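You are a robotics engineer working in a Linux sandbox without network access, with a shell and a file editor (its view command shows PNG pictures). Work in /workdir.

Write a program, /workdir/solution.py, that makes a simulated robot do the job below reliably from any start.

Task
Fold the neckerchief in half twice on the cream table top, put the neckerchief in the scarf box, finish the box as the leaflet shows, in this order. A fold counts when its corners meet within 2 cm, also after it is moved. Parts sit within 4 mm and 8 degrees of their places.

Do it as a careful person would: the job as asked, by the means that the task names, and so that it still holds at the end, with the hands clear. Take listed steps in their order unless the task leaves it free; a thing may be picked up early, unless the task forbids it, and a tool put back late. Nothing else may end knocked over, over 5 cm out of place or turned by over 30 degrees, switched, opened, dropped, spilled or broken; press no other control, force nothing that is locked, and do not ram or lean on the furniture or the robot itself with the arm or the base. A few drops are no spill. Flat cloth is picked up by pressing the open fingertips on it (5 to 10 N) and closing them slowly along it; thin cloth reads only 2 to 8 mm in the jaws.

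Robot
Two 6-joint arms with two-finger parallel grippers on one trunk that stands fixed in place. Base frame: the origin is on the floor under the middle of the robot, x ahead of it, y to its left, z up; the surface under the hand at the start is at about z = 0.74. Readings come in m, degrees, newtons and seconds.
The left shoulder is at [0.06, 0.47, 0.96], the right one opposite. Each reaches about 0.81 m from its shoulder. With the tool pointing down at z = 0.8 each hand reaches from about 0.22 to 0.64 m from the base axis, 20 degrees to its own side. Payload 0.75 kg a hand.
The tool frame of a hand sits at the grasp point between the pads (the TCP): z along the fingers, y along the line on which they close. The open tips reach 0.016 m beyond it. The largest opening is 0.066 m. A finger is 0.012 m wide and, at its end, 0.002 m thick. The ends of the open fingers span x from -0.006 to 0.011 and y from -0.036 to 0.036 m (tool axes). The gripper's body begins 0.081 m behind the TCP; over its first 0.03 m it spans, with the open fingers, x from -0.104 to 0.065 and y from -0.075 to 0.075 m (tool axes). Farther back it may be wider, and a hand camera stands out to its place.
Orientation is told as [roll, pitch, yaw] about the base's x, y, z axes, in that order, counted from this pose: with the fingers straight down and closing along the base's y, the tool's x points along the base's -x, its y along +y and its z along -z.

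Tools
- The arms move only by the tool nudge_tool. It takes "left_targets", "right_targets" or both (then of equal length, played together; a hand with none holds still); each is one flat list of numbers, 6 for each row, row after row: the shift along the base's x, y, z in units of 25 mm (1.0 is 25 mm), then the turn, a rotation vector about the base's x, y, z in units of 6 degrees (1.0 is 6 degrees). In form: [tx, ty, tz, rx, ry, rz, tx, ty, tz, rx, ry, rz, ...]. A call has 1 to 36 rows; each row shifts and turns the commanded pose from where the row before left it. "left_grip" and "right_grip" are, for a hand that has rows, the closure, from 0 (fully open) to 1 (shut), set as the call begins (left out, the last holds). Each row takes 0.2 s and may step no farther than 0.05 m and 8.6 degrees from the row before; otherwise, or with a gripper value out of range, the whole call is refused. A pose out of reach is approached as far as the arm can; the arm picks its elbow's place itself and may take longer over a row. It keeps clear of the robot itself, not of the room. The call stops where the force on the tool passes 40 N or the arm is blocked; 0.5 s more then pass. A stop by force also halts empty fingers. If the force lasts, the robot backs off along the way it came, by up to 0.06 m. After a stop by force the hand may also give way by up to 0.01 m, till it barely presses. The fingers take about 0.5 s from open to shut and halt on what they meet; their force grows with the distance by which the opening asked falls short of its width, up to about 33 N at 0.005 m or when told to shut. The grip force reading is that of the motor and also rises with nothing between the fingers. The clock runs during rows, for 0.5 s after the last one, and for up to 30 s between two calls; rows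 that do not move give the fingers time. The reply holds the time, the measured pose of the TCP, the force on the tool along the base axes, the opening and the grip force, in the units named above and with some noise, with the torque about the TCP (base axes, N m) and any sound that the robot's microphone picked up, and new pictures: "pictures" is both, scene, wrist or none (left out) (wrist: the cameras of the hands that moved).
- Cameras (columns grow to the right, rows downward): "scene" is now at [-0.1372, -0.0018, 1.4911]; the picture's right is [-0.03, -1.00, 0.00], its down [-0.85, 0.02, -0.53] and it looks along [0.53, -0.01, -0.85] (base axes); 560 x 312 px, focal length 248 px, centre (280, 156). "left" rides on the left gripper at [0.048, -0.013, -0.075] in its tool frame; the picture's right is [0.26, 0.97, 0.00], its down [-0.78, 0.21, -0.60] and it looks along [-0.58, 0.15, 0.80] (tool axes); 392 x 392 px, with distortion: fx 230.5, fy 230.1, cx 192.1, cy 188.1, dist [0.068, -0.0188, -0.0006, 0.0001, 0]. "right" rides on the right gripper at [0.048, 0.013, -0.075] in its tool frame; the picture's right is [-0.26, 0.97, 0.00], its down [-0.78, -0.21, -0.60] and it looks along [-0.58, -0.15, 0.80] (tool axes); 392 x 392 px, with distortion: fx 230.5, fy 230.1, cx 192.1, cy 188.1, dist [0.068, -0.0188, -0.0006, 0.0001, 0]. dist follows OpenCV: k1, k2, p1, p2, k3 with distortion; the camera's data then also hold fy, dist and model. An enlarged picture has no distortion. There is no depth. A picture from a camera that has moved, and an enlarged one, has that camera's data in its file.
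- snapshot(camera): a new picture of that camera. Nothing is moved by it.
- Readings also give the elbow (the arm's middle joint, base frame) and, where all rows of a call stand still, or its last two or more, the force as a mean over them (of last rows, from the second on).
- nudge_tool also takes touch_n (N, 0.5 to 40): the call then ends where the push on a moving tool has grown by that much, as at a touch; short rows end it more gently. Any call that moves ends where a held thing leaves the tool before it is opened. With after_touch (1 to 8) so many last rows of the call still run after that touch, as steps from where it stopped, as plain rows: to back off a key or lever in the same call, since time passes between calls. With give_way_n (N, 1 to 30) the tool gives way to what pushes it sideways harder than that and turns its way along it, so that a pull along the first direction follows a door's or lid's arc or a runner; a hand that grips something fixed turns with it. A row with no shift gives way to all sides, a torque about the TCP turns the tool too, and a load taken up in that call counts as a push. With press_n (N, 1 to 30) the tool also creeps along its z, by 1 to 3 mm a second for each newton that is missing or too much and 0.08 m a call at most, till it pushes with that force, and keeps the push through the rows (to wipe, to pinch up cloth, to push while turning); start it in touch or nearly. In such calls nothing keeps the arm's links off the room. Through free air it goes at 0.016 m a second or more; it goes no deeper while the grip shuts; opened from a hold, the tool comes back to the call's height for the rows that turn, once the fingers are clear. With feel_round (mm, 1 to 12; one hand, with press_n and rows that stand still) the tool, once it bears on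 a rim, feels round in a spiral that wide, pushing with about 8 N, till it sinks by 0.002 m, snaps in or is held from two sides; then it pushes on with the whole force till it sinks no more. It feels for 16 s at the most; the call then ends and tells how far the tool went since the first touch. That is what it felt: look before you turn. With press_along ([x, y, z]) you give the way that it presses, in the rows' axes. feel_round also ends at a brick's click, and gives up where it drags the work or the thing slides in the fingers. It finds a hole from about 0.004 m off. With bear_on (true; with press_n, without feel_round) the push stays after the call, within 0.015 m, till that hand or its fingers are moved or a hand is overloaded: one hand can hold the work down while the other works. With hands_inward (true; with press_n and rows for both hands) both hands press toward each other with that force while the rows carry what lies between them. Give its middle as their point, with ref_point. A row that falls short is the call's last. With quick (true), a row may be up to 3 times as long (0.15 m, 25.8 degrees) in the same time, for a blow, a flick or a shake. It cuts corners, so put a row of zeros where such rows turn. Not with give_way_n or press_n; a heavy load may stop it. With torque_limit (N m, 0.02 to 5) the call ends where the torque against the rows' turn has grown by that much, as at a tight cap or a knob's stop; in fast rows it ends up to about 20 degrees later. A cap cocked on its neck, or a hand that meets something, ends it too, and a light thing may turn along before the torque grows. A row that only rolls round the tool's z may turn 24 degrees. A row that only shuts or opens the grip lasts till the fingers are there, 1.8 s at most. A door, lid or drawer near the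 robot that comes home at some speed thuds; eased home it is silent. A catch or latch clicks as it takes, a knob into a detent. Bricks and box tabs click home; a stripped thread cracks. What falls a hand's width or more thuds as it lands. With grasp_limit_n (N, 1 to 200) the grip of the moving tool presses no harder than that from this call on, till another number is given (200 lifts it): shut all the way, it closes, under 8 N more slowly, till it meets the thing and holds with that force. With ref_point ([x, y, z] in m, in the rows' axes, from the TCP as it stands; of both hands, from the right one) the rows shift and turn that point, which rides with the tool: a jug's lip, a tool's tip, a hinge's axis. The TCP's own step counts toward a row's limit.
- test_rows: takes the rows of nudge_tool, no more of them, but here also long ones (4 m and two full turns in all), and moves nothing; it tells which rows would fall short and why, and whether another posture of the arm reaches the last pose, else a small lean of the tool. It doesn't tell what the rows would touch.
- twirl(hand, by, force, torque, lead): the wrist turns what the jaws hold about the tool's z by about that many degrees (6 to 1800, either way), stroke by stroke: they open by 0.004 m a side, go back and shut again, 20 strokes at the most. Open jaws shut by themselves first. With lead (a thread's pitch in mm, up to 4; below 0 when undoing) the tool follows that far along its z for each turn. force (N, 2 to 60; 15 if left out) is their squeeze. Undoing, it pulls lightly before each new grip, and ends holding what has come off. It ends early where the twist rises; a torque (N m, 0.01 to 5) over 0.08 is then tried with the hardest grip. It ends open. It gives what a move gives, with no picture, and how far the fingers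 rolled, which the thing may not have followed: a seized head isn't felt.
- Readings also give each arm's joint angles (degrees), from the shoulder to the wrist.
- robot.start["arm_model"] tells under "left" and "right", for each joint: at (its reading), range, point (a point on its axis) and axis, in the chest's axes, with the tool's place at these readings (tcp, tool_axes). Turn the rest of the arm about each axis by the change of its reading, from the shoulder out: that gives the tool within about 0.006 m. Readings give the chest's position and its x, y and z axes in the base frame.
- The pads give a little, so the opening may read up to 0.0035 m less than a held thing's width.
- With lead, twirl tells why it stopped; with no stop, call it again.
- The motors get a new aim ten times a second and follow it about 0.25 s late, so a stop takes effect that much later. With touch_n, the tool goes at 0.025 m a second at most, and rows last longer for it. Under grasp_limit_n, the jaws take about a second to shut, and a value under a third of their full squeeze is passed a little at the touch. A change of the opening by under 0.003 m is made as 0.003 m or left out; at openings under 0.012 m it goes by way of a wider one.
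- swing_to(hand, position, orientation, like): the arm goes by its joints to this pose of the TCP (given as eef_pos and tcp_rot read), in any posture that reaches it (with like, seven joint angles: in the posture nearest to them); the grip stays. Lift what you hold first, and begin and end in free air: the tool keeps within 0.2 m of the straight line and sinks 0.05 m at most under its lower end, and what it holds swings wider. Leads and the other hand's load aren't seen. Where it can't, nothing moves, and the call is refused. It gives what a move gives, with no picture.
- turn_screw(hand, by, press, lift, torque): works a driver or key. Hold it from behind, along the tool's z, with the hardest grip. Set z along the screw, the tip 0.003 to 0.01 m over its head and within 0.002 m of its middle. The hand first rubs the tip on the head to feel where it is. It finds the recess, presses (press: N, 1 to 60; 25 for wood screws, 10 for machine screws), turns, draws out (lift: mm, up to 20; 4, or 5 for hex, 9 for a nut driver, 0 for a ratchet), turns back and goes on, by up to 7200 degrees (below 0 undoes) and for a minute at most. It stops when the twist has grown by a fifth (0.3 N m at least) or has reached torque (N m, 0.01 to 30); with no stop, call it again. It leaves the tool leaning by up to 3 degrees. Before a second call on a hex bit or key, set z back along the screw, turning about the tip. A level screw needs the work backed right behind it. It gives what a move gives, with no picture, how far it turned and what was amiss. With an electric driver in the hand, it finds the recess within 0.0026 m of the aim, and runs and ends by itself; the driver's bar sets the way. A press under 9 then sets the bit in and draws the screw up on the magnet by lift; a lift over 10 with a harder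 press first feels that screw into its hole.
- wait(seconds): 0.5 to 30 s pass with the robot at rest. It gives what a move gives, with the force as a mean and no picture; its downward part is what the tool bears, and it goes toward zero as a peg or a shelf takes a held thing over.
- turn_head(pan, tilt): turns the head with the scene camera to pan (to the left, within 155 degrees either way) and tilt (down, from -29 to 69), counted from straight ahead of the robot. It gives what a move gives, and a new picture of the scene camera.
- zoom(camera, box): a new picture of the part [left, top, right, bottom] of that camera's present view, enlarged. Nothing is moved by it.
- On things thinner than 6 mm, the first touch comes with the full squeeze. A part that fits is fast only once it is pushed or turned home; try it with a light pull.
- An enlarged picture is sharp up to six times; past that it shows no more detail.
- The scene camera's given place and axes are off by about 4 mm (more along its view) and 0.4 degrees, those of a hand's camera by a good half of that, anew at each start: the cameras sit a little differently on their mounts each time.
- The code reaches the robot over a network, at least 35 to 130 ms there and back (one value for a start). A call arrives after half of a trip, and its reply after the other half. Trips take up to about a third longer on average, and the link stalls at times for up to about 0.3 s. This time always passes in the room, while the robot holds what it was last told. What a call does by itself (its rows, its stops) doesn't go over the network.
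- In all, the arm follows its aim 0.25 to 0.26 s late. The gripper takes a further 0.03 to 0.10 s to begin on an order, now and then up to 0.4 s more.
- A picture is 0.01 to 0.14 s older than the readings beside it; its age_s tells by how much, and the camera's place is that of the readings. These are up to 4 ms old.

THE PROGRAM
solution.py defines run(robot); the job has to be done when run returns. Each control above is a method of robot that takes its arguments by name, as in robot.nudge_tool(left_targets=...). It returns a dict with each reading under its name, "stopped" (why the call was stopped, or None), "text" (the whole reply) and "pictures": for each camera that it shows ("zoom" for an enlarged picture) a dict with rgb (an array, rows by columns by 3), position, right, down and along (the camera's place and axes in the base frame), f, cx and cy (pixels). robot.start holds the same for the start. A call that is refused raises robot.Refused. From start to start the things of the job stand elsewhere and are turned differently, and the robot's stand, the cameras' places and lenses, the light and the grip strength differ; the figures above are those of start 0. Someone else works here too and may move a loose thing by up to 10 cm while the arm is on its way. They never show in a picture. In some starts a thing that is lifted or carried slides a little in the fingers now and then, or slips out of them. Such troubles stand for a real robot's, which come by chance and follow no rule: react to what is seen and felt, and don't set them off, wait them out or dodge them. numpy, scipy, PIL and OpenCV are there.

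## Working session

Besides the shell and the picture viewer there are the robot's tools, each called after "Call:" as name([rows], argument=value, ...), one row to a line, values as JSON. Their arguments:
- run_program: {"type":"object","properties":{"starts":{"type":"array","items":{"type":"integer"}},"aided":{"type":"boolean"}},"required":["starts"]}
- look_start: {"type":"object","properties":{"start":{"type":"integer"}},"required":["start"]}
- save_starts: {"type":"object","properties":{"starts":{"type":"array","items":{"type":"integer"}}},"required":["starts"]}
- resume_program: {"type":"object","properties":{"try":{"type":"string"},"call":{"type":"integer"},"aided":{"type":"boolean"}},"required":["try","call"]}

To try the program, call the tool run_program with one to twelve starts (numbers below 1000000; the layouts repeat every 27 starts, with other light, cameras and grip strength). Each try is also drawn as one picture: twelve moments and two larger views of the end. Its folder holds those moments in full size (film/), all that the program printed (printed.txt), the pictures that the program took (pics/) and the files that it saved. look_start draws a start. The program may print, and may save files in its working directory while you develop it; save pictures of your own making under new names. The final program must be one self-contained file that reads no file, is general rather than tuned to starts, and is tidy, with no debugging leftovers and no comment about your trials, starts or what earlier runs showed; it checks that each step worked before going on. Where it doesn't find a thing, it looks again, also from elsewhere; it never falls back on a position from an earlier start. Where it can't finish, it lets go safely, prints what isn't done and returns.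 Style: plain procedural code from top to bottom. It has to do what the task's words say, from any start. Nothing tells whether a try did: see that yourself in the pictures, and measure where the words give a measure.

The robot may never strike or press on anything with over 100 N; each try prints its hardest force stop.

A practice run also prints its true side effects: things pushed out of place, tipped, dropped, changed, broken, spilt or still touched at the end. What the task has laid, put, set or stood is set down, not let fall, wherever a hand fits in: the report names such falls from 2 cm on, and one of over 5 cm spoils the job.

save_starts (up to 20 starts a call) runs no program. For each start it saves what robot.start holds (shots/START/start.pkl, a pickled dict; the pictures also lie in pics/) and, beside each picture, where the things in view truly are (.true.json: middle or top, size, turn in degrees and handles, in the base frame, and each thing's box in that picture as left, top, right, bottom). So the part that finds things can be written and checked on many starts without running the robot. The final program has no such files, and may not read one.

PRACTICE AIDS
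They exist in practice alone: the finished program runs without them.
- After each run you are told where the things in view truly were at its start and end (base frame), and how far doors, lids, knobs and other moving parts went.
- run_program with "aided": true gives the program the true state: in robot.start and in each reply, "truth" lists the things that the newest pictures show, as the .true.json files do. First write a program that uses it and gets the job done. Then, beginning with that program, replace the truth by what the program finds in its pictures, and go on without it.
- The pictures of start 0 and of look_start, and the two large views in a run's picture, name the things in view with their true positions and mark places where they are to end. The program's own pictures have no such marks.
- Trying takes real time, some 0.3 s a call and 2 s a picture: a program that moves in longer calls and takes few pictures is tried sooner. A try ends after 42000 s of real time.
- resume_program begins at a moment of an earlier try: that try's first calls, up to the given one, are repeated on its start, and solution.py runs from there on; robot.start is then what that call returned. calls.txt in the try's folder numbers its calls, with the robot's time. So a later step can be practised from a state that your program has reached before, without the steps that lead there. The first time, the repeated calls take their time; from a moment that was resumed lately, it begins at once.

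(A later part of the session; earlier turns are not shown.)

```bash
cd /workdir; cat dev/p7_cloth.py
```

```text
# ---------------------------------------------------------------- holding the cloth

CLOTH_SQUEEZE = 7
PINCH_SPAN = 0.045
ONE_LAYER = 0.00245                         # a pinched single layer reads less than this
CORNER_HOLD = np.array([0.031, 0.015])      # along the edge on which the jaws close, and in from it


def holds_cloth(*hands):
    return all(opening(hand) > 0.0012 for hand in hands)


def pinch_choice(hand, xy, way, wish=None):
    """(cost, yaw, lean) of the easiest pinch at xy that closes along `way`; the cost is infinite if there is none."""
    best = (np.inf, 0.0, 0.0)
    out, blocks = outward(hand, xy), np.vstack([[PLATE], carton_blocks("box"), carton_blocks("lid")])
    for yaw in (out + wrap(bearing(way) + side - out) for side in (90, -90)):
        ahead = 1 if abs(yaw - out) < 90 else -1
        for lean in np.array([0, 6, 12, -8, 18, 24, -16, 30, 36]) * ahead:
            T = tool_pose(above(xy, 0.0), yaw, lean)
            if clearance(gripper_points(T, PINCH_SPAN), blocks) > 0.008 and reaches(hand, T, shifted(T, UP * 0.08)):
                best = min(best, (abs(lean) / 15 + abs(yaw - (out if wish is None else wish)) / 90, yaw, lean))
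                break
    return best


def hover(spots, aside=0.0):
    """Brings the open hands over their spots (xy, yaw, lean), each from its own side, and has their cameras look."""
    goals = {hand: tool_pose(above(xy, 0.075), yaw, lean) for hand, (xy, yaw, lean) in spots.items()}
    if aside:
        swing({hand: shifted(T, [0, aside * SIDE[hand], 0.03]) for hand, T in goals.items()})
    swing(goals, grips={hand: JAWS for hand in spots}, rest=2, pictures="wrist")


def close_look(hand, plan, xy, radius=0.09, within=0.017):
    """Where the hand's picture shows the bit of cloth that the plan has at xy; None if it is no longer there."""
    view = hand_view(hand)
    close = cloth_plan(view, xy - 0.12, xy + 0.12)
    points = xy + patch((-radius, radius), (-radius, radius))
    near_cloth = cv2.dilate(plan["red"].astype(np.float32), np.ones((9, 9))) * cv2.erode(plan["seen"].astype(np.float32), np.ones((7, 7)), borderValue=0)
    points = points[(np.linalg.norm(points - xy, axis=1) < radius) & (plan_sample(plan, near_cloth, points) > 0.5)]
    shift = np.zeros(2)
    for blur in (0.005, 0.002):
        due = plan_at(plan, points, blur)[0]

        def misses(shift):
            ink, seen = plan_at(close, points + shift, blur)
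            return (ink - seen * due) / max(np.linalg.norm(seen * due), 1e-3)
        shift = least_squares(lambda shift: np.r_[misses(shift), 10 * shift], shift, x_scale=1e-3, max_nfev=12).x
    note("close look", hand, shift * 1000, "%.2f" % (misses(shift) ** 2).sum())
    dump("close_" + hand, (view, plan["view"], xy))
    return xy + shift if (misses(shift) ** 2).sum() < 0.85 and np.linalg.norm(shift) < within else None


def come_down(goals, span):
    """Lowers the hands to their goals in steps that never go back up, so that the joints' friction keeps its way."""
    for attempt in range(3):
        glide({hand: [shifted(T, UP * 0.04)] for hand, T in goals.items()}, step=0.02, grips=span if isinstance(span, dict) else dict.fromkeys(goals, span))
        for room in (0.029, 0.021, 0.015, 0.01, 0.006, 0.003):
            glide({hand: [shifted(T, UP * min(room, pose(hand)[2, 3] - T[2, 3] - 0.0015))] for hand, T in goals.items()}, step=0.015)
        note("down", [(pose(hand) - T)[:3, 3] * 1000 for hand, T in goals.items()])
        if all(abs((pose(hand) - T)[:2, 3] @ T[:2, 1]) < 0.002 for hand, T in goals.items()):
            break


def press_on(spots, high=0.0, span=PINCH_SPAN, force=7):
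    """Presses the open fingertips evenly on the cloth at each spot (xy, yaw, lean)."""
    come_down({hand: tool_pose(above(xy, 0.002 + high), yaw, lean) for hand, (xy, yaw, lean) in spots.items()}, span)
    still(spots, 8, press_n=force, press_along=[0, 0, -1])
    level = {hand: np.r_[0, 0, 0, np.cross(UP, pose(hand)[:3, 1]) * pose(hand)[2, 1]] for hand in spots}
    nudge({hand: [row] + [np.zeros(6)] * 3 for hand, row in level.items()}, press_n=force, press_along=[0, 0, -1])
    note("pressed", [(tips(hand) - above(spots[hand][0], 0)) * 1000 for hand in spots])
    peek("pressed", spots)


def gather(hands, force=7):
    """Shuts the pressing fingers slowly."""
    still(hands, 10, {hand: 0 for hand in hands}, press_n=force, press_along=[0, 0, -1], grasp_limit_n=CLOTH_SQUEEZE)
    stuck = [hand for hand in hands if opening(hand) > 0.0055]
    if stuck:
        note("stuck", [opening(hand) for hand in hands])
        still(stuck, 5, dict.fromkeys(stuck, 0), press_n=force, grasp_limit_n=CLOTH_SQUEEZE + 2)
    note("pinched", [(hand, opening(hand)) for hand in hands])
    peek("pinched", hands)


def pinch(spots, high=0.0):
    """Pinches the cloth at each spot (xy, yaw, lean) and lifts a little; tells whether the hands have it."""
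    press_on(spots, high)
    gather(list(spots))
    lift(spots, 0.04)
    note("lifted", [opening(hand) for hand in spots])
    return holds_cloth(*spots) and all(opening(hand) < 0.007 for hand in spots)


def leaning_poses(hand, points, sag=0.025):
    """Tool poses for (x, y, height, yaw) of the fingertips, leaning outward as far as the reach asks for."""
    leans = [0]
    for *xy, height, yaw in points:
        out = outward(hand, xy)             # the motors' aim lies above and beyond the sagging hand
        poses = ((lean, tool_pose(above(xy, height), yaw, lean, out)) for lean in range(max(leans[-1] - 8, 0), 110, 4))
        leans.append(next((lean for lean, T in poses if reaches(hand, T, shifted(T, sag * np.r_[heading(out) / 2, 1]), margin=5)), None))
        if leans[-1] is None:
            raise Trouble(f"the {hand} arm cannot carry the cloth to {np.round([*xy, height], 2)}")
    leans, steps = np.array(leans[1:]), np.arange(len(points))
    leans = (leans - 6 * abs(steps[:, None] - steps)).max(1)
    leans = np.convolve(np.pad(leans, 1, "edge"), [0.25, 0.5, 0.25], "valid")
    return [tool_pose(above(xy, height), yaw, lean, outward(hand, xy)) for (*xy, height, yaw), lean in zip(points, leans)]


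def haul(paths, brisk=False, **options):
    """Takes the fingertips through (x, y, height, yaw), in one quick row each if brisk; tells whether they have got there
    with the cloth."""
    points = {hand: [np.r_[tips(hand) - UP * W["table"], yaw_of(hand)]] for hand in paths}
    for goals in zip(*paths.values()):
        count = 3 if brisk else 1 + int(max(max(dist(points[hand][-1][:3], goal[:3]) / 0.03, abs(points[hand][-1][3] - goal[3]) / 6)
                                            for hand, goal in zip(paths, goals)))
        for hand, goal in zip(paths, goals):
            points[hand] += list(np.linspace(points[hand][-1], goal, count + 1)[1:])
    for hand, way in points.items():        # the wrist does not roll all the way round
        for point in way[1:]:
            point[3] = np.clip(point[3], outward(hand, point) - 160, outward(hand, point) + 160)
    begun = 1
    for sag in (0.025, 0.055):              # an arm that has fallen short goes on with more lean
        poses = {hand: leaning_poses(hand, way[begun:], sag) for hand, way in points.items()}
        if brisk:
            glide({hand: way[2::3] for hand, way in poses.items()}, 0.148, 24.0, quick=True, **options)
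        else:
            glide(poses, 0.046, **options)
        left = sum(np.linalg.norm(np.array(way)[:, :3] + UP * W["table"] - tips(hand), axis=1) for hand, way in points.items())
        note("haul", [((tips(hand) - above(way[-1], way[-1][2])) * 1000).round() for hand, way in points.items()], [opening(hand) for hand in paths])
        if left[-1] < 0.04 * len(paths) or brisk or W["reply"]["stopped"] or not holds_cloth(*paths):
            break
        begun = max(int(left.argmin()), 1)
    return holds_cloth(*paths) and left[-1] < 0.05 * len(paths)


def haul_both(path, half, yaws, **options):
    """Takes both hands, `half` to either side of the cloth's middle line, through (x, height)."""
    return haul({hand: [(x, cloth_middle() + SIDE[hand] * half, height, yaws[hand]) for x, height in path] for hand in HANDS},
                **options)


def let_go(*hands):
    """Opens the hands and draws them back from the cloth."""
    still(hands, 3, dict.fromkeys(hands, 0.035))
    glide({hand: [shifted(pose(hand), -0.07 * pose(hand)[:3, 2])] for hand in hands}, step=0.015)


def put_down():
    """Lays what the hands still hold of the cloth on the middle of the table, and parks them."""
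    holding = [hand for hand in HANDS if holds_cloth(hand) and opening(hand) < 0.015 and tips(hand)[2] > W["table"] + 0.05]
    for hand in HANDS:
        if hand not in holding and tips(hand)[2] < W["table"] + 0.06:
            still([hand], 3, {hand: max(opening(hand), 0.035)})
    park(*(hand for hand in HANDS if hand not in holding))
    if holding:
        half = min(dist(tips("left"), tips("right")) / 2, 0.15) if len(holding) == 2 else 0.05
        try:
            uncross_wrists(holding)
            haul({hand: [(x, cloth_middle() + SIDE[hand] * half, height, np.clip(yaw_of(hand), -135, 135))
                         for x, height in ((0.36, np.clip(tips(hand)[2] - W["table"], 0.15, 0.3)), (0.46, 0.04))] for hand in holding})
        finally:
            let_go(*holding)
            park(*holding)


# ---------------------------------------------------------------- spreading the cloth

def hold_on(hand, sheet, u, doubt):
    """A hold on the sheet's first edge, at the length u along it."""
    xy, corner = on_sheet(sheet, (u, CORNER_HOLD[1])), bool(u < CLOTH / 2)
    inward = bearing(unit(sheet[2]) + corner * unit(sheet[1]))
    cost, yaw, lean = pinch_choice(hand, xy, sheet[1], inward + SIDE[hand] * 40)
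    return {"hand": hand, "spot": (xy, yaw, lean), "corner": corner, "cost": cost + doubt,
            "twist": SIDE[hand] * 40 + wrap(yaw - inward - SIDE[hand] * 40), "sense": np.sign(np.linalg.det(sheet[1:]))}


def corner_holds(hand, plan, sheets):
    """Holds at flat corners, closing along each sheet's first edge."""
    near = patch((0.006, 0.065), (0.006, 0.03))
    return [hold_on(hand, sheet, CORNER_HOLD[0], 4 * (print_misses(plan, sheet, near, 0.002) ** 2).sum()) for sheet in sheets]


def single_holds(hands, plan, worth, borders=True):
    """Holds on a single layer, the best first. worth(xy) tells how well a place suits; below zero it does not."""
    corners = [way for sheet, _ in find_corners(plan, 0.42) if worth(sheet[0]) > 0 for way in (sheet, flipped(sheet))]
    edges = [(sheet, 3 + 8 * miss - worth(xy)) for sheet, miss in (find_borders(plan) if borders else [])
             for xy in [on_sheet(sheet, (CLOTH / 2, 0))] if worth(xy) > 0]
    holds = [hold for hand in hands for hold in corner_holds(hand, plan, corners)]
    holds += [hold_on(hand, sheet, CLOTH / 2, doubt) for hand in hands for sheet, doubt in sorted(edges, key=lambda edge: edge[1])[:12]]
    return sorted((hold for hold in holds if hold["cost"] < np.inf), key=lambda hold: hold["cost"])


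def take_hold(plan, hold, thickest=ONE_LAYER):
    """Pinches the cloth at a hold; lets go again if more than one layer has come along."""
    hand, (xy, yaw, lean) = hold["hand"], hold["spot"]
    dump("tip", (plan["view"], [], hold["spot"]))
    note("HOLD", hand, "corner" * hold["corner"], xy, "%.0f %.0f cost %.1f twist %.0f" % (yaw, lean, hold["cost"], hold["twist"]))
    hover({hand: hold["spot"]})
    xy = close_look(hand, plan, xy, 0.04, 0.012)
    if xy is not None and pinch({hand: (xy, yaw, lean)}, 0.002) and opening(hand) < thickest:
        return True
    if xy is not None:
        lift([hand], -0.025)
        let_go(hand)
    park(hand)
    return False


def table_end():
    """An x at which cloth hangs down in front of the table. Drawn up over the edge from there, it cannot tuck under."""
    return 0.175 + ahead()


def trail_tip(hold, turned, lower):
    """Lets the cloth hang from one hold and draws it onto the table, so that its farthest corner trails. Gives the way to that."""
    hand, side = hold["hand"], SIDE[hold["hand"]]
    start, end = np.array([table_end(), -side * 0.07]), np.array([0.59 + ahead(), side * 0.19])
    yaw = hold["twist"] - side * (148 - turned)
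    up = [(*tips(hand)[:2], 0.3, yaw_of(hand)), (0.3, -side * 0.02, 0.55, yaw), (*start, 0.55, yaw)]
    over = [(*start, 0.4 - lower, yaw), (*(start + end) / 2, 0.37 - lower, yaw), (*end, 0.27 - lower, yaw)]
    return unit(start - end) if haul({hand: up}, rest=5) and haul({hand: over}, rest=1) else None


def on_corner(hold):
    """Whether a hand has a corner and nothing else."""
    return hold["corner"] and opening(hold["hand"]) < ONE_LAYER


def trail_corner(holds, half):
    """Lets the cloth hang from two holds and draws it onto the table. Gives the plan and the holds on corners that trail
    there, the best first: those next to a corner that is held."""
    yaws = {hand: hold["twist"] - SIDE[hand] * 90 for hand, hold in holds.items()}
    near = table_end()
    if not haul_both([(0.42, 0.3), (0.3, 0.44), (near, 0.44)], half, yaws, rest=5):
        return None, []
    oc("hang0")
    if not haul_both([(near, 0.22), (near + 0.2, 0.19), (near + 0.42, 0.07)], half, yaws, rest=1):
        return None, []
    plan = see_cloth()
    dump("trail", plan["view"])
    meet("TRAILED")
    sheets, found = [way for sheet, _ in find_corners(plan, 0.42) for way in (sheet, flipped(sheet))], []
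    keepers = [hand for hand in HANDS if on_corner(holds[hand])]
    for keeper in keepers or HANDS:
        for sheet in sheets:
            way = tips(keeper)[:2] - sheet[0]
            if 0.25 < np.linalg.norm(way) < 0.4 and unit(way) @ unit(sheet[1]) > 0.9 or not keepers and way[0] > 0.15:
                along, across = corner_holds(OTHER[keeper], plan, [sheet, flipped(sheet)])
                shared = {"last": bool(keepers), "sense": along["sense"]}
                doubt = 1.5 * (bool(keepers) and along["sense"] != SIDE[OTHER[keeper]])
                found += [{**hold, **shared, "across": k, "cost": hold["cost"] + 2 * k + doubt} for k, hold in enumerate((along, across))]
    return plan, sorted((hold for hold in found if hold["cost"] < np.inf), key=lambda hold: hold["cost"])


def hang_by_two_corners(plan, attempt):
    """From any heap: gets a corner into each hand, two that are neighbours. Gives the holds, the older first, or None.

    Hung from a point of its edge, the cloth ends in a corner; hung from that point and that corner, in a neighbour of it.
    """
    middle = np.median(W["cloth"], axis=0)
    choices = single_holds(HANDS, plan, lambda xy: 10 * dist(xy, middle))
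    choices = [hold for k, hold in enumerate(choices) if all(dist(hold["spot"][0], other["spot"][0]) > 0.025 for other in choices[:k])]
    if attempt % 4 >= min(len(choices) + 1, 3) or not choices:
        return fetch_cloth(attempt // 2)
    kept, new, lower = choices[attempt % 4 % len(choices)], None, 0.0
    if not take_hold(plan, kept, 0.003 + 0.001 * (attempt % 4)):
        return None
    for turned in (0, 50, -40, 90, 0, 50):
        if new is None:
            way = trail_tip(kept, turned, lower)
            if way is None:
                return None
            plan = see_cloth()
            dump("trail", plan["view"])
            meet("TRAILED")
            last = ((plan["low"] + cloth_outline(plan)[0] * plan["cell"]) @ way).max()
            if last - tips(kept["hand"])[:2] @ way < 0.2:
                lower = min(lower + 0.1, 0.2)
            choices = single_holds([OTHER[kept["hand"]]], plan, lambda xy: 20 * (xy @ way - last + 0.1), on_corner(kept) or turned == 90)
            if not choices or not take_hold(plan, choices[0]):
                continue
            new = choices[0]
        mark("PC")
        holds = {hold["hand"]: hold for hold in (kept, new)}
        half = dist(tips("left"), tips("right")) / 2
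        plan, choices = trail_corner(holds, half)
        if not choices and holds_cloth(*HANDS):
            plan, choices = trail_corner(holds, half - 0.03)
        if not holds_cloth(*HANDS):
            return None
        free = choices[0]["hand"] if choices else (kept if on_corner(new) else new)["hand"]
        kept, new, lower = holds[OTHER[free]], None, 0.0
        let_go(free)
        if choices and take_hold(plan, choices[0]):
            new = choices[0]
            if new["last"]:
                return kept, new
        else:
            park(free)
    return None


def hang_taut(yaws, most):
    """Lifts the cloth by two corners and takes the hands apart till it holds them back, or up to `most`. Gives half their
    distance, or None if the cloth is lost."""
    def apart(step):
        nudge({hand: [[0, SIDE[hand] * step / 2, 0, 0, 0, 0], np.zeros(6)] for hand in HANDS})
        return tips("left")[1] - tips("right")[1]
    x, _, z = (tips("left") + tips("right")) / 2
    if not haul_both([(np.clip(x, 0.36, 0.48), height) for height in (np.clip(z - W["table"], 0.15, 0.39), 0.39)], 0.124, yaws):
        return None
    widths = [apart(0.012)]
    while widths[-1] < most - 0.008 and len(widths) < 16:
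        widths.append(apart(0.012))
        if widths[-1] - widths[-2] < 0.006:
            widths.append(apart(-0.026))
            break
    note("taut", np.array(widths) * 1000)
    return widths[-1] / 2 if holds_cloth(*HANDS) else None


# The x and the height of the hands. The first way begins with a level run, so that the hem trails when it lands and does not tuck under.
LAY_TOWARD = [(0.655, 0.412), (0.517, 0.392), (0.455, 0.29), (0.41, 0.155), (0.315, 0.068), (0.262, 0.018)]
LAY_AWAY = [(0.175, 0.29), (0.3, 0.27), (0.45, 0.2), (0.56, 0.11), (0.617, 0.05), (0.635, 0.028)]


def lay_flat(half, yaws, toward):
    """Lays out the cloth that hangs taut from two corners. It is to trail on the side on which it leaves the fingers."""
    reach = shoulder("left")[0] + np.sqrt(0.7 ** 2 - (shoulder("left")[1] + abs(cloth_middle()) - half) ** 2)
    path = [(min(x + ahead(), reach), height) for x, height in (LAY_TOWARD if toward else LAY_AWAY)]
    if toward:
        laid = haul_both(path[:1], half, yaws, rest=10) and haul_both(path[1:], half, yaws, brisk=True, rest=2)
        dump("laid", see_cloth()["view"]); meet("LAID")  # DEV
    else:
        laid = haul_both([(0.3, 0.47), (table_end(), 0.47)], half, yaws, rest=6) and haul_both(path, half, yaws, rest=2)
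    if laid:
        let_go(*HANDS)
```

```bash
cd /workdir; python3 tmp/us.py 119; cat tmp/us.py | head -70
```

```text
119_start27 n0/0 
   236 #145 FROM_HEAP rb w22 ~ ~ lC w19 PC ~ rC w33 ~ rb w22 PC ~ rC w22 t334 <l K+1 D+1 x0> L n3/46 
   495 #283 FIRST_FOLD w22/22 laidA[15/19] n2/21 S[15/18/399] ONCE[12,6,15,0] ONCE[9,-2,17,0] LOW[5,16,4] LOW[1,10,2] 
   581 #320 SECOND_FOLD s0[2,-2] s3[0,2] p15 p22 laidB[76] n1/8 S[7/39/76] TWICE[-1,24,24,-19] LOW[-7,15,10] 
   706 #394 FROM_HEAP lC w22 ~ rb w33 ~ rb w33 ~ rb w22 PC ~ ~ ~ rb w26 ~ rb w26 ~ rb w41 n0/0 
   1096 #552 FROM_HEAP lb n0/0 
   1112 #562 FROM_HEAP w19 n0/0 
   1160 #587 FROM_HEAP w26 n0/0 S[28/45/163] 
   1209 #612 FROM_HEAP rb w19 ~ ~ ~ ~ lC w19 PC ~ rC !!short w22 t316 t312 <l K-1 D+1 x0> L n3/41
119_start29 n1/0 
   265 #165 FROM_HEAP rC w23 ~ lb w30 ~ lC w23 PC ~ lC w23 t301 <r K+1 D+1 x0> L n3/43 
   462 #277 BY_EDGE w23/23 len0.33 t298 n2/47 TUCKED 
   524 #308 BY_EDGE w27/76 !!slip n4/49 
   561 #332 FIRST_FOLD w23/23 laidA[10/14] n2/21 S[10/14/400] ONCE[2,7,6,0] ONCE[4,-4,13,0] LOW[6,6,2] LOW[3,14,1] 
   646 #369 SECOND_FOLD s6[2,4] p19 p34 laidB[34] n1/8 S[7/11/34] TWICE[23,14,22,2] LOW[2,2,9] 
   761 #436 FROM_HEAP lC w27 ~ ~ rb w23 PC ~ ~ rC w23 t335 <l K+1 D+1 x1> L n4/49 
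   937 #527 FIRST_FOLD w19/23 laidA[13/16] n2/21 S[13/16/398] ONCE[6,-2,10,0] ONCE[11,1,14,0] LOW[41,10,4] 
   1004 #560 FROM_HEAP lC w19 ~ rC w23 PC ~ lC w19 t339 t331 <r K-1 D+1 x0> L n2/0 
   1165 #660 FROM_HEAP lC w23 ~ rb w23 PC ~ rC w34 ~ rb w23 PC ~ rC w23 t331 <l K+1 D+1 x1> L n4/44
119_start30 n0/0 
   234 #141 FROM_HEAP rb w22 ~ ~ ~ ~ lb w37 ~ ~ n0/0 
   406 #206 FROM_HEAP rb w22 ~ ~ ~ ~ lb w22 PC ~ lC w22 PC ~ rC ~ rC w22 PC ~ rC w22 t319 <l K+1 D+1 x0> L n3/17 
   705 #335 FROM_HEAP rb w19 ~ ~ ~ ~ lb w22 PC ~ lC w22 PC ~ ~ rC w22 t324 t336 <l K-1 D+1 x0> L n2/27 
   976 #468 FROM_HEAP w19 n0/0 S[29/36/121] 
   1031 #491 FROM_HEAP rb w126 n0/0 S[31/48/123] 
   1067 #514 FROM_HEAP rb w26 ~ ~ ~ ~ lb w19 PC ~ ~ rC w22 PC ~ lC cl2.57 ~ lC w22 PC ~ rC w22 t336 <l K+1 D+1 x0> L n3/46 TUCKED
119_start31 n1/2 
   194 #117 FROM_HEAP lC w21 ~ rC w22 PC ~ lC w20 t331 t337 <r K-1 D+1 x0> L n3/49 
   359 #208 FIRST_FOLD w22/21 laidA[14/16] n2/21 S[15/17/397] ONCE[10,2,17,0] ONCE[5,-4,16,0] LOW[2,14,0] LOW[2,14,1] 
   447 #250 SECOND_FOLD s4[3,1] p21 p34 laidB[14] n1/9 S[6/7/14] TWICE[-3,3,-2,-5] LOW[2,4,3] 
   554 #308 BOX_SQUARE sc39 IN[-3,5]3 IN[-3,5]2 BOXED[8] DONE:fold_into_box DONE:pack_gifts END[8] !!slip DONE:close_box
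119_start32 n1/0 
   188 #106 FROM_HEAP rb n1/0 
   206 #114 FROM_HEAP rb n1/0 
   225 #122 FROM_HEAP rb w23 ~ ~ ~ ~ lb w29 ~ ~ n0/0 
   405 #189 FROM_HEAP w19 n0/0 
   454 #213 FROM_HEAP rb w21 ~ ~ ~ ~ lb w21 PC ~ rC cl1.64 ~ ~ n0/0 
   652 #283 FROM_HEAP lb w61 n1/2 
   694 #306 FROM_HEAP lC w27 ~ !the neckerchief is not in sight cloth_outline<hang_by_two_corners<spread_from_heap<fold_in n0/0 
   757 #334 FROM_HEAP w27 n0/0 
   808 #357 FROM_HEAP rb n0/0 
   824 #365 FROM_HEAP rb w21 ~ ~ ~ lC w21 PC ~ rC w21 t301 <l K+1 D+1 x0> L n3/43 TUCKED 
   1002 #445 BY_EDGE w25/23 len0.33 t300 L n3/46 TUCKED 
   1061 #479 BY_EDGE w21/23 len0.33 t298 L n4/49 TUCKED 
   1130 #526 FROM_HEAP rC w23 ~ lC w21 PC ~ ~ ~ rC w21 PC ~ rC w23 t315 <l K+1 D+1 x0> L n3/45 TUCKED
119_start33 n0/0 
   229 #147 FROM_HEAP rb w0 n0/0 
   264 #171 FROM_HEAP rb w22 ~ lC w22 PC ~ ~ ~ rC w22 PC ~ rC w19 t343 <l K+1 D+1 x0> L n3/48 
   485 #275 FIRST_FOLD w22/22 laidA[16/47] n2/19 S[16/46/407] ONCE[5,8,11,0] ONCE[29,-2,34,0] 
   539 #311 FROM_HEAP rC w22 ~ lb w22 PC ~ lC w22 t341 <r K+1 D+1 x1> L n4/49 
   682 #393 FIRST_FOLD w22/22 laidA[11/19] n2/21 S[11/19/398] ONCE[6,-1,6,0] ONCE[5,-2,11,0] LOW[2,11,1] LOW[3,32,6] 
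   764 #430 SECOND_FOLD s4[-1,6] p29 p19 laidB[20] n1/9 S[11/12/21] TWICE[-3,-2,-1,7] LOW[5,16,8] 
   872 #491 BOX_SQUARE sc118 IN[9,2]-2 IN[8,7]-3 
   913 #520 FETCH_CLOTH w19 n1/2 
   954 #545 FROM_HEAP rC w22 ~ lC w22 PC ~ rC w22 t303 <l K+1 D+1 x0> L n4/49 TUCKED 
   1098 #624 BY_EDGE w22/90 n4/49 TUCKED 
   1137 #648 BY_EDGE w26/26 len0.33 t300 L n4/49 
   1192 #683 FIRST_FOLD w22/19 laidA[22/38] n2/21 S[22/37/413] ONCE[-4,-5,-29,0] 
   1240 #713 FROM_HEAP lC w22 ~ rC w22 PC ~ rC w22 t304 <l K+1 D+1 x0> L n4/48 TUCKED
119_start34 n0/0 
   227 #137 FROM_HEAP rb w22 ~ ~ ~ ~ lb w29 ~ lC w22 PC ~ rC w22 t336 <l K+1 D+1 x0> L n4/49 
   473 #247 FIRST_FOLD w22/22 laidA[12/22] n2/21 S[12/23/397] ONCE[3,-3,13,0] ONCE[6,2,11,0] LOW[2,16,3] LOW[6,13,1] 
   561 #284 SECOND_FOLD s5[3,2] p22 p16 laidB[34] n1/8 S[4/21/35] TWICE[29,-2,0,40] LOW[6,15,0] 
   680 #353 FROM_HEAP lC w22 ~ rC w22 PC ~ rC w22 t298 <l K+1 D+1 x0> L n3/36 TUCKED 
   819 #424 BY_EDGE w35/26 len0.33 t305 n4/49 
   883 #458 FIRST_FOLD w22/22 laidA[13/36] n2/21 S[12/36/398] ONCE[5,8,8,1] 
   931 #487 FROM_HEAP lC w22 ~ rb w22 PC ~ rC w22 t302 <l K+1 D+1 x0> L n3/42 TUCKED 
   1072 #558 BY_EDGE w22/26 len0.33 t301 n4/48 TUCKED 
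   1134 #590 BY_EDGE !!slip w22/0 n3/48 
   1173 #614 FIRST_FOLD w22/22 laidA[11/35] n2/21 S[11/35/400] ONCE[-2,-4,-2,0] ONCE[5,7,5,1] 
   1220 #643 FROM_HEAP rC w22 ~ lC w22 PC ~ rC w22 t321 <l K+1 D+1 x0> L n4/45
119_start35 !!force 
   212 #116 FETCH_CLOTH w24 n0/0 
   260 #146 FROM_HEAP rb w21 ~ ~ lC w21 PC ~ rC w21 t298 <l K+1 D+1 x0> L n3/43 
   430 #235 BY_EDGE w24/21 len0.33 t296 n4/49 
   493 #265 FIRST_FOLD w18/21 laidA[9/36] n2/21 S[9/36/397] ONCE[3,-1,3,0] ONCE[8,3,12,1] 
   547 #299 FROM_HEAP rC w21 ~ lb w27 ~ lC w18 PC ~ ~ ~ rC w27 ~ rC w21 PC ~ lC !!short w21 t297 <r K+1 D+1 x0> L n3/48 TUCKED 
   877 #439 BY_EDGE w24/24 len0.33 t297 L n4/49 TUCKED 
   933 #473 BY_EDGE w24/21 len0.33 t300 L n4/49 TUCKED 
   997 #515 FROM_HEAP rC w21 ~ lC w21 PC ~ rC w21 t294 <l K+1 D+1 x0> L n4/48 
   1146 #585 FIRST_FOLD w21/21 laidA[13/14] n2/21 S[13/14/397] ONCE[8,-1,8,0] ONCE[7,5,11,0] LOW[5,8,3] LOW[7,4,4] 
   1232 #627 SECOND_FOLD s5[1,4] p42 p36 laidB[21] n1/9 S[5/6/21] TWICE[11,-2,0,6] LOW[10,9,6]
119_start37 !!slip n1/2 
   258 #152 FROM_HEAP rC w23 ~ lb w20 PC ~ lC !!short w21 t298 <r K+1 D+1 x0> L n4/49 
   405 #230 FIRST_FOLD w22/21 laidA[10/16] n2/20 S[10/16/393] ONCE[7,3,35,0] 
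   452 #257 FROM_HEAP rC w23 ~ lb w20 PC ~ lC w122 ~ lb w22 PC ~ lC !!short w22 t297 <r K+1 D+1 x0> L n3/26 
   685 #367 FROM_HEAP lb w22 ~ ~ ~ ~ rb w22 PC ~ lC w20 PC ~ rC cl1.43 ~ rC n0/0 
   916 #452 FROM_HEAP rb n0/0 
   936 #460 FROM_HEAP w47 n0/0 
   986 #484 FROM_HEAP lb w22 ~ ~ ~ ~ rb w31 ~ ~ rC w22 PC ~ lC !!short w20 t311 <r K+1 D+1 x0> L n4/44 
   1242 #600 BY_EDGE w23/23 len0.33 t301 L n4/47 
   1301 #634 FIRST_FOLD w21/22 laidA[10/16] n2/21 S[10/16/396] ONCE[11,0,10,0] ONCE[8,-3,14,0] LOW[3,12,1] LOW[2,34,4]
119_start45 n0/0 
   260 #151 FROM_HEAP rb w22 ~ ~ lC w19 PC ~ rC w19 t300 <l K+1 D+1 x0> L n4/49 
   415 #239 FIRST_FOLD w22/22 laidA[17/40] n2/21 S[17/39/398] ONCE[0,-3,16,0] ONCE[9,3,12,0] LOW[15,47,-2] 
   487 #270 FROM_HEAP lC w22 ~ rC w22 PC ~ rC w22 t300 <l K+1 D+1 x0> L n3/42 
   633 #353 BY_EDGE w24/22 len0.33 t300 n4/49 
   694 #383 FIRST_FOLD w22/19 laidA[8/12] n2/21 S[8/12/398] ONCE[3,2,7,0] ONCE[-2,-2,3,0] LOW[4,13,-2] LOW[2,8,4] 
   780 #425 SECOND_FOLD s7[2,5] p22 p51 laidB[18] n1/9 S[5/9/18] TWICE[-2,6,-3,-4] LOW[2,6,4] 
   888 #483 BOX_SQUARE sc38 IN[0,2]3 IN[0,5]2 BOXED[19] DONE:fold_into_box DONE:pack_gifts END[18] DONE:close_box
119_start48 n1/3 
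   264 #174 FROM_HEAP rC w22 ~ lC w22 PC ~ rC w26 ~ rC w22 PC ~ rC w22 t303 <l K+1 D+1 x0> L n4/49 
   499 #301 FIRST_FOLD w22/19 laidA[17/33] n2/21 S[18/32/398] ONCE[9,-3,18,0] ONCE[7,6,7,1] 
   558 #344 FROM_HEAP rC w22 ~ lb w22 PC ~ lC w22 t303 <r K+1 D+1 x0> L n3/30 
   692 #415 BY_EDGE w22/22 len0.33 t300 n4/49 
   764 #456 FIRST_FOLD w22/22 laidA[10/28] n2/21 S[9/28/398] ONCE[7,6,13,0] ONCE[0,-3,5,0] LOW[8,10,2] LOW[3,8,5] 
   842 #493 SECOND_FOLD s9[1,8] p32 p106 laidB[36] n1/9 S[8/9/35] TWICE[-4,9,9,12] LOW[4,17,6] 
   949 #555 FROM_HEAP lC w26 ~ ~ ~ ~ rb w58 ~ ~ n0/0 S[26/29/85] 
   1119 #623 FROM_HEAP lb cl1.98 n0/0 S[26/29/85] 
   1137 #633 FROM_HEAP rb cl1.61 n0/0 S[26/29/85] 
   1156 #643 FROM_HEAP w22 n0/0 
   1202 #668 FROM_HEAP rb w22 ~ ~ ~ ~ lb w19 PC ~ lC w22 PC ~ rC w22 t297 <l K+1 D+1 x0> L n3/31
119_start50 n1/1 
   174 #108 FROM_HEAP rC w22 ~ lb w28 ~ lb w31 ~ lb w22 PC ~ lC w22 t338 <r K+1 D+1 x0> L n3/48 
   424 #226 FIRST_FOLD w22/20 laidA[8/18] n2/21 S[8/18/393] ONCE[7,7,10,0] ONCE[0,-4,-2,0] LOW[3,11,2] LOW[6,8,-4] 
   502 #261 SECOND_FOLD s3[1,2] p28 p17 laidB[18] n1/9 S[5/11/18] TWICE[-4,3,1,-4] LOW[-4,10,5] 
   610 #319 BOX_SQUARE sc36 IN[-3,3]-2 IN[-3,3]-3 BOXED[21] DONE:fold_into_box DONE:pack_gifts END[21] DONE:close_box
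import sys,glob,re
for d in sorted(glob.glob('/workdir/runs/%s_start*'%sys.argv[1]),key=lambda d:int(d.split('start')[1])):
    if len(sys.argv)>2 and d.split('start')[1] not in sys.argv[2:]: continue
    out=[]
    for l in open(d+'/log.txt'):
        p=l.split()
        if len(p)<3: continue
        k=p[2]
        if k=='STEP': out.append('\n   %s %s %s'%(p[0],p[1],p[3].replace('spread_','').upper()))
        elif k=='NODES': out.append('n%s/%s'%(p[3],p[4]))
        elif k=='HOLD': out.append(p[3][0]+('C' if p[4]=='corner' else 'b'))
        elif k=='lifted': out.append('w'+'/'.join('%d'%round(float(x)*1e4) for x in re.findall(r'[\d.]+',' '.join(p[3:]))))
        elif k=='TRAILED' and p[3]!='MEET': out.append('~')
        elif k=='MARK' and p[3]=='PC': out.append('PC')
        elif k=='taut': out.append('t%d'%float(re.findall(r'[\d.]+',l)[-1]))
        elif k=='SENSE': out.append('<%s K%+d D%+d x%s>'%(p[3][0],float(p[4]),float(p[5]),p[6]))
        elif k=='scooped': out.append('sc%.0f'%(float(p[3])*1e4))
        elif k=='IN': out.append('IN'+str([round(float(x)) for x in l.split('[')[1].split(']')[0].split()]).replace(' ','')+'%.0f'%float(p[-1]))
        elif k=='edge': out.append('len%.2f'%float(p[4]))
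        elif k in('TROUBLE','EXC') and 'not folded' not in l: out.append('!'+' '.join(p[3:])[:90])
        elif k=='!!': out.append('!!'+('slip' if 'left the tool' in l else 'force' if 'force' in l else 'short' if 'short' in l else ' '.join(p[3:])[:40]))
        elif k=='close' and p[3]=='look' and float(p[-1])>=.85: out.append('cl%s'%p[-1])
        elif k in('laidA','laidB','BOXED','END') and p[3]=='MEET':
            n=re.findall(r'\((\d+),',l); out.append('%s[%s]'%(k,'/'.join(n) if k=='laidA' else p[-1]))
        elif k=='STATE' and p[3]=='MEET':
            n=re.findall(r'\((\d+),',l)
            if int(n[1])<50: out.append('S[%s/%s]'%('/'.join(n),p[-1]))
        elif k in('ONCE','TWICE','LOW'): out.append(k+str([round(float(x)) for x in re.findall(r'-?[\d.]+(?:e[+-]\d+)?|inf',l.split('[')[1].split(']')[0].replace('inf','999'))]).replace(' ',''))
        elif k=='LAID' and p[3]!='MEET': out.append('L')
        elif k=='CORNER' and float(re.findall(r'-?[\d.]+',l.split('[')[1])[0])>.5: out.append('c%s/%s'%(p[-2][1:],p[-1]))
        elif k=='TUCKED': out.append('TUCKED')
        elif k=='pinched' and 'SECOND' in ''.join(out).split('\n')[-1]: out.append('p%.0f'%(float(re.findall(r'[\d.]+',l)[-1])*1e4))
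        elif k=='HEMS': out.append('H'+'/'.join(x if x=='none' else '%.0f'%float(x) for x in p[3:]))
        elif k=='step': out.append('s%.0f'%float(p[3])+str([round(float(x)) for x in l.split('[')[1].split(']')[0].split()]).replace(' ',''))
        elif k=='DONE' and p[3]!='calibrate': out.append('DONE:'+p[3])
    print(d.split('/')[-1],' '.join(out))
```

```bash
cd /workdir; cat dev/p1_core.py
```

```text
"""Folds the neckerchief twice, packs it and five small gifts into the scarf box, and puts the lid on.

All lengths are in metres in the base frame and all angles in degrees, joint angles (radians) apart.
"""
import cv2
import numpy as np
from scipy.ndimage import map_coordinates
from scipy.optimize import least_squares
from scipy.spatial import ConvexHull
from scipy.spatial.transform import Rotation

HANDS = ("left", "right")
SIDE = {"left": 1, "right": -1}
OTHER = {"left": "right", "right": "left"}
JOINTS = [0, 1, 3, 4, 5, 6]                 # the third of the seven readings is no joint
UP = np.array([0.0, 0.0, 1.0])
FINGERS_DOWN = np.diag([-1.0, 1.0, -1.0])
TIP = 0.016                                 # fingertips beyond the TCP
JAWS = 0.066                                # widest opening

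W = {}                                      # the robot, its last reply and all that has been measured


class Trouble(Exception):
    """A step that cannot be finished."""


# ---------------------------------------------------------------- geometry

def unit(v):
    v = np.asarray(v, float)
    return v / max(np.linalg.norm(v), 1e-12)


def dist(a, b):
    return float(np.linalg.norm(np.asarray(a, float) - np.asarray(b, float)))


def wrap(angle, period=360.0):
    return (angle + period / 2) % period - period / 2


def heading(angle):
    return np.array([np.cos(np.radians(angle)), np.sin(np.radians(angle))])


def bearing(v):
    return float(np.degrees(np.arctan2(v[1], v[0])))


def turn(rotvec):
    return cv2.Rodrigues(np.asarray(rotvec, float))[0]


def turn_of(matrix):
    return Rotation.from_matrix(matrix).as_rotvec()


def frame(position, rotation=None):
    T = np.eye(4)
    T[:3, 3] = position
    if rotation is not None:
        T[:3, :3] = rotation
    return T


def apply(T, points):
    return np.asarray(points, float) @ T[:3, :3].T + T[:3, 3]


def shifted(T, by):
    return frame(T[:3, 3] + by, T[:3, :3])


def above(xy, height):
    """The point that lies `height` over the table at xy."""
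    return np.array([xy[0], xy[1], W["table"] + height])


def flat_frame(place, height=0.0):
    """The frame of a thing that lies level at place = (x, y, yaw)."""
    return frame(above(place, height), turn(UP * np.radians(place[2])))


def tool_pose(point, yaw, lean=0.0, toward=None, depth=TIP):
    """The TCP pose that has the point `depth` along the fingers at `point`.

    The jaws close across the direction `yaw`; the fingers lean by `lean` toward the direction `toward`.
    """
    axis = np.append(heading((yaw if toward is None else toward) - 90), 0)
    R = turn(axis * np.radians(lean)) @ turn(UP * np.radians(yaw)) @ FINGERS_DOWN
    return frame(np.asarray(point, float) - depth * R[:, 2], R)


def between(A, B, t):
    R = turn(t * turn_of(B[:3, :3] @ A[:3, :3].T)) @ A[:3, :3]
    return frame(A[:3, 3] * (1 - t) + B[:3, 3] * t, R)


def gap(A, B):
    """The distance and the angle between two poses."""
    return dist(A[:3, 3], B[:3, 3]), float(np.degrees(np.linalg.norm(turn_of(B[:3, :3] @ A[:3, :3].T))))


# ---------------------------------------------------------------- the arms

def load_arms(start):
    chest = np.array(start["chest position"])
    for hand in HANDS:
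        model = start["arm_model"][hand]
        W[hand] = {
            "at": np.radians(model["at"])[JOINTS],
            "range": np.radians(model["range"])[JOINTS],
            "axes": np.array([unit(model["axis"][j]) for j in JOINTS]),
            "points": np.array(model["point"])[JOINTS] + chest,
            "tool": frame(model["tcp"] + chest, Rotation.from_matrix(np.array(model["tool_axes"]).T).as_matrix()),
            "offsets": np.zeros(6),         # true joint angles minus their readings
            "base": np.eye(4),              # true place of the whole arm, from its given one
            "mount": np.eye(4),             # true place of the hand's camera, from its given one
        }


def chain(hand, q):
    """The tool pose at the joint angles q, with each joint's axis and a point on it."""
    arm, T, axes, points = W[hand], np.eye(4), [], []
    for axis, point, angle in zip(arm["axes"], arm["points"], q - arm["at"]):
        axes.append(T[:3, :3] @ axis)
        points.append(apply(T, point))
        R = turn(axis * angle)
        T = T @ frame(point - R @ point, R)
    return T @ arm["tool"], np.array(axes), np.array(points)


def shoulder(hand):
    return W[hand]["points"][1]


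def outward(hand, point):
    """The direction from the hand's shoulder to a point."""
    return bearing(np.asarray(point)[:2] - shoulder(hand)[:2])


def solve_arm(hand, goal, seed=None, margin=3.0):
    """True joint angles, elbow up, that give the pose; None if the arm cannot take it."""
    goal = np.linalg.inv(W[hand]["base"]) @ goal
    if seed is None:
        waist = np.radians(outward(hand, goal[:3, 3] - 0.2 * goal[:3, 2])) * W[hand]["axes"][0][2]
        q = np.array([waist, 0.3, 1.4, 0.0, 1.2, 0.0])
        T, axes, _ = chain(hand, q)
        x = turn(np.cross(goal[:3, 2], T[:3, 2])) @ goal[:3, 0]
        q[5] = np.arctan2(np.cross(T[:3, 0], x) @ axes[5], T[:3, 0] @ x)
    else:
        q = np.array(seed)
    for _ in range(40):
        T, axes, points = chain(hand, q)
        error = np.r_[goal[:3, 3] - T[:3, 3], 0.2 * turn_of(goal[:3, :3] @ T[:3, :3].T)]
        if np.linalg.norm(error) < 2e-5:
            break
        J = np.vstack([np.cross(axes, T[:3, 3] - points).T, 0.2 * axes.T])
        step = np.linalg.solve(J.T @ J + 1e-5 * np.eye(6), J.T @ error)
        q += step * min(1.0, 0.3 / np.abs(step).max())
    else:
        return None
    if seed is None:
        q[5] = wrap(q[5], 2 * np.pi)
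    low, high = W[hand]["range"].T
    room = np.radians(margin)
    if (q < low + room).any() or (q > high - room).any():
        return None
    if q[2] < np.radians(20) + room or q[2] > np.radians(155):
        return None                         # stretched or folded up
    if margin >= 0 and (q[4] < np.radians(12) or abs(q[3]) > np.radians(100)):
        return None                         # close to a wrist flip
    return q


def reaches(hand, *poses, margin=3.0):
    """Whether the arm can pass through these poses, one after the other."""
    q = None
    for T in poses:
        q = solve_arm(hand, T, q, margin)
        if q is None:
            return False
    return True


def read_joints(hand, reply=None):
    return np.radians((reply or W["reply"])[hand + "_joint angles"])[JOINTS]


def read_pose(hand, reply=None):
    reply = reply or W["reply"]
    R = Rotation.from_euler("xyz", reply[hand + "_tcp_rot"], degrees=True).as_matrix()
    return frame(reply[hand + "_eef_pos"], R @ FINGERS_DOWN)


def correction(hand, q, errors):
    """What takes a pose as read at the joint readings q to the true one."""
    return errors["base"] @ chain(hand, q + errors["offsets"])[0] @ np.linalg.inv(chain(hand, q)[0])


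def pose(hand):
    """The true pose of the TCP."""
    return correction(hand, read_joints(hand), W[hand]) @ read_pose(hand)


def tips(hand):
    return apply(pose(hand), [0, 0, TIP])


def yaw_of(hand):
    """The yaw that the hand has once its lean is taken out, within half a turn of the way from its shoulder."""
    R = pose(hand)[:3, :3]
    R = turn(unit(np.cross(R[:, 2], -UP)) * np.arccos(np.clip(-R[2, 2], -1, 1))) @ R
    out = outward(hand, tips(hand))
    return out + wrap(bearing(-R[:, 0]) - out)


def opening(hand):
    return W["reply"][hand + "_grip_width"]


# ---------------------------------------------------------------- moving

def nudge(rows, grips=None, **options):
    """One call of nudge_tool. rows: for each hand (n, 6) steps in metres and radians; grips: openings."""
    scale = np.array([1 / 0.025] * 3 + [np.degrees(1) / 6] * 3)
    for hand, steps in rows.items():
        options[hand + "_targets"] = (np.asarray(steps, float) * scale).ravel().tolist()
    for hand, width in (grips or {}).items():
        options[hand + "_grip"] = float(np.clip(1 - width / JAWS, 0, 1))
    W["reply"] = W["robot"].nudge_tool(**options)
    return W["reply"]


def still(hands, count=1, grips=None, **options):
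    return nudge({hand: np.zeros((count, 6)) for hand in hands}, grips, **options)


def play(postures, rest=0, grips=None, **options):
    """Takes the arms through true joint angles, one set a row, and then rests for some rows."""
    rows = {}
    for hand, path in postures.items():
        poses = [chain(hand, q - W[hand]["offsets"])[0] for q in path]
        poses.insert(0, chain(hand, read_joints(hand))[0])
        poses[0][:3, 3] = read_pose(hand)[:3, 3]
        rows[hand] = [np.r_[B[:3, 3] - A[:3, 3], turn_of(B[:3, :3] @ A[:3, :3].T)] for A, B in zip(poses, poses[1:])]
        rows[hand] += [np.zeros(6)] * rest
    count = len(next(iter(rows.values())))
    calls = -(-count // 36)
    for k, part in enumerate(np.array_split(np.arange(count), calls)):
        chosen = {key: value for key, value in options.items() if key != "pictures" or k == calls - 1}
        reply = nudge({hand: [steps[i] for i in part] for hand, steps in rows.items()}, grips, **chosen)
        if reply["stopped"]:
            break
    return reply


def posture(hand):
    return read_joints(hand) + W[hand]["offsets"]


def glide(paths, step=0.03, swivel=7.0, **options):
    """Moves each hand along straight lines through its list of poses; the hands keep time."""
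    now = {hand: pose(hand) for hand in paths}
    postures = {hand: [posture(hand)] for hand in paths}
    for goals in zip(*paths.values()):
        gaps = [gap(now[hand], goal) for hand, goal in zip(paths, goals)]
        count = int(np.ceil(max(max(d / step, a / swivel, 0.01) for d, a in gaps)))
        for hand, goal in zip(paths, goals):
            for i in range(1, count + 1):
                q = solve_arm(hand, between(now[hand], goal, i / count), postures[hand][-1], margin=-3.0)
                if q is None:
                    raise Trouble(f"the {hand} arm cannot follow its path")
                postures[hand].append(q)
            now[hand] = goal
    return play({hand: path[1:] for hand, path in postures.items()}, **options)


def swing(goals, step=0.04, **options):
    """Moves the hands by their joints to these poses, never lower on the way than at the lower end."""
    ends = {}
    for hand, goal in goals.items():
        ends[hand] = solve_arm(hand, goal, margin=0.0)
        if ends[hand] is None:
            raise Trouble(f"the {hand} arm cannot reach {np.round(goal[:3, 3], 2)}")
    t = np.linspace(0, 1, 25)[:, None]
    count = 1
    for hand, end in ends.items():
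        poses = [chain(hand, q)[0] for q in posture(hand) * (1 - t) + end * t]
        pace = max(max(d / step, a / 7.5) for d, a in map(gap, poses, poses[1:]))
        count = max(count, int(np.ceil(pace * 24)))
    postures = {}
    for hand, end in ends.items():
        t = np.linspace(0, 1, count + 1)[1:, None]
        floor = min(pose(hand)[2, 3], goals[hand][2, 3])
        postures[hand] = []
        for q in posture(hand) * (1 - t) + end * t:
            T = W[hand]["base"] @ chain(hand, q)[0]
            raised = solve_arm(hand, shifted(T, UP * (floor - T[2, 3])), q, -3.0) if T[2, 3] < floor else None
            postures[hand].append(q if raised is None else raised)
    return play(postures, **options)


def cross_wrist(hand, pitch):
    """Bends the wrist through its straight position to this angle, while the fingertips keep their place."""
    q = posture(hand)
    place = apply(chain(hand, q)[0], [0, 0, TIP]) + 0.01 * UP
    q[4] = np.radians(pitch)
    for _ in range(10):
        T, axes, points = chain(hand, q)
        tip = apply(T, [0, 0, TIP])
        q[:3] += np.linalg.solve(np.cross(axes[:3], tip - points[:3]).T, place - tip)
    q -= W[hand]["offsets"]
    T = chain(hand, q)[0]
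    angles = Rotation.from_matrix(T[:3, :3] @ FINGERS_DOWN).as_euler("xyz", degrees=True)
    W["reply"] = W["robot"].swing_to(hand=hand, position=T[:3, 3].tolist(), orientation=angles.tolist(),
                                     like=np.insert(np.degrees(q), 2, 0).tolist())


def uncross_wrists(hands):
    for hand in hands:
        if posture(hand)[4] < 0:
            cross_wrist(hand, 25)


def settle(goals, within=0.002, tries=3, **options):
    """Corrects what sag and friction have left between the hands and their goals."""
    for _ in range(tries):
        off = [hand for hand in goals if gap(pose(hand), goals[hand])[0] > within]
        if not off:
            break
        glide({hand: [goals[hand]] for hand in off}, step=0.01, rest=1, **options)


def rest_pose(hand):
    return tool_pose(shoulder(hand) + [0.24, 0.2 * SIDE[hand], 0.06], 0)


def park(*hands, **options):
    """Takes the hands up and out to the sides, where they hide nothing from the head camera."""
    hands = [hand for hand in hands if gap(pose(hand), rest_pose(hand))[0] > 0.03]
    low = {hand: [shifted(pose(hand), UP * (W["table"] + 0.13 - tips(hand)[2]))]
           for hand in hands if tips(hand)[2] < W["table"] + 0.11}
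    low = {hand: path for hand, path in low.items() if reaches(hand, pose(hand), *path, margin=-3.0)}
    if low:
        glide(low)
    uncross_wrists(hands)
    if hands:
        swing({hand: rest_pose(hand) for hand in hands}, **options)


# ---------------------------------------------------------------- the cameras

def given_frame(picture):
    axes = np.stack([picture["right"], picture["down"], picture["along"]], 1)
    return frame(picture["position"], Rotation.from_matrix(axes).as_matrix())


def view_of(picture, camera):
    """A picture together with the true place of its camera."""
    view = {"rgb": picture["rgb"], "camera": camera, "given": given_frame(picture), "dist": picture.get("dist"),
            "f": np.array([picture["f"], picture.get("fy", picture["f"])]),
            "centre": np.array([picture["cx"], picture["cy"]])}
    if camera != "scene":
        view["q"] = read_joints(camera)
        view["tool"] = pose(camera)
        view["opening"] = opening(camera)
    view["T"] = camera_frame(view, W[camera])
    return view


def camera_frame(view, errors):
    T = view["given"] @ errors["mount"]
    return T if view["camera"] == "scene" else correction(view["camera"], view["q"], errors) @ T


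def distort(view, xy):
    if view["dist"] is None:
        return xy
    k1, k2, p1, p2, k3 = view["dist"]
    x, y = xy[..., 0], xy[..., 1]
    r = np.minimum(x * x + y * y, 2.5)
    gain = 1 + k1 * r + k2 * r ** 2 + k3 * r ** 3
    return np.stack([x * gain + 2 * p1 * x * y + p2 * (r + 2 * x * x),
                     y * gain + p1 * (r + 2 * y * y) + 2 * p2 * x * y], -1)


def project(view, points, T=None):
    """Pixel coordinates of points; the middle of the first pixel is (0.5, 0.5)."""
    T = view["T"] if T is None else T
    local = (np.asarray(points, float) - T[:3, 3]) @ T[:3, :3]
    return distort(view, local[..., :2] / np.maximum(local[..., 2:], 1e-3)) * view["f"] + view["centre"]


def rays(view, pixels):
    seen = (np.asarray(pixels, float) - view["centre"]) / view["f"]
    xy = seen.copy()
    for _ in range(6):
        xy += seen - distort(view, xy)
    return np.concatenate([xy, np.ones_like(xy[..., :1])], -1) @ view["T"][:3, :3].T


def on_level(view, pixels, height):
    """Where the rays through these pixels pass at `height` over the table."""
    way, eye = rays(view, pixels), view["T"][:3, 3]
    return eye + way * ((W["table"] + height - eye[2]) / np.minimum(way[..., 2:], -1e-3))


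def sample(image, pixels):
    return map_coordinates(image, [pixels[..., 1] - 0.5, pixels[..., 0] - 0.5], order=1, mode="nearest")


def in_picture(view, pixels, border=1):
    rows, columns = view["rgb"].shape[:2]
    return ((pixels > border) & (pixels < np.array([columns, rows]) - border)).all(-1)


def look():
    W["overview"] = view_of(W["robot"].snapshot(camera="scene")["pictures"]["scene"], "scene")
    return W["overview"]


def look_at(points, border=0.02):
    """An enlarged picture from the head camera that shows these points and a border round them."""
    wide = W["overview"]
    points = np.atleast_2d(points)
    pixels = project(wide, np.vstack([points + d for d in np.vstack([np.eye(3), -np.eye(3)]) * border]))
    size = np.array(wide["rgb"].shape[1::-1])
    half = size / 2 * np.clip((np.ptp(pixels, axis=0) / size).max(), 1 / 6, 0.9)
    middle = np.clip((pixels.min(0) + pixels.max(0)) / 2, half, size - half)
    box = np.round(np.r_[middle - half, middle + half]).astype(int).tolist()
    return view_of(W["robot"].zoom(camera="scene", box=box)["pictures"]["zoom"], "scene")


def hand_view(hand):
    """The picture that came with the last reply, or a new one."""
    pictures = W["reply"]["pictures"]
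    return view_of((pictures if hand in pictures else W["robot"].snapshot(camera=hand)["pictures"])[hand], hand)


def plan_of(view, low, high, height, cell):
    """The picture redrawn from above at `height` over the table: rows go with x, columns with y."""
    x, y = np.meshgrid(np.arange(low[0], high[0], cell), np.arange(low[1], high[1], cell), indexing="ij")
    pixels = project(view, np.stack([x, y, np.full_like(x, W["table"] + height)], -1))
    where = (pixels - 0.5).astype(np.float32)
    return cv2.remap(view["rgb"], where[..., 0], where[..., 1], cv2.INTER_LINEAR), in_picture(view, pixels)


def learn_tint(view):
    """Notes the colour of the cream table top in this camera: colours are told relative to it."""
    rgb, seen = plan_of(view, (0.25, -0.6), (0.7, 0.6), 0.0, 0.005)
    colours = rgb[seen].astype(float)
    light = colours[:, 1] > 0.7 * np.percentile(colours[:, 1], 90)
    W[view["camera"]]["tint"] = np.median(colours[light], 0)


def colour(view, rgb=None, blur=0.8):
    """Redness, blueness and lightness (logarithms; the table top has zero of each)."""
    rgb = cv2.GaussianBlur((view["rgb"] if rgb is None else rgb).astype(np.float32), (0, 0), blur)
    tint = W[view["camera"]]["tint"]
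    r, g, b = np.moveaxis(np.log(rgb / tint + 0.04), -1, 0) - np.log(1.04)
    return r - g, b - g, np.maximum(np.maximum(r, g), b)


def navy(view, rgb=None):
    red, blue, light = colour(view, rgb)
    return (blue - red > 0.4) & (red < 0.05) & (blue > 0.25) & (light < -0.1)
```

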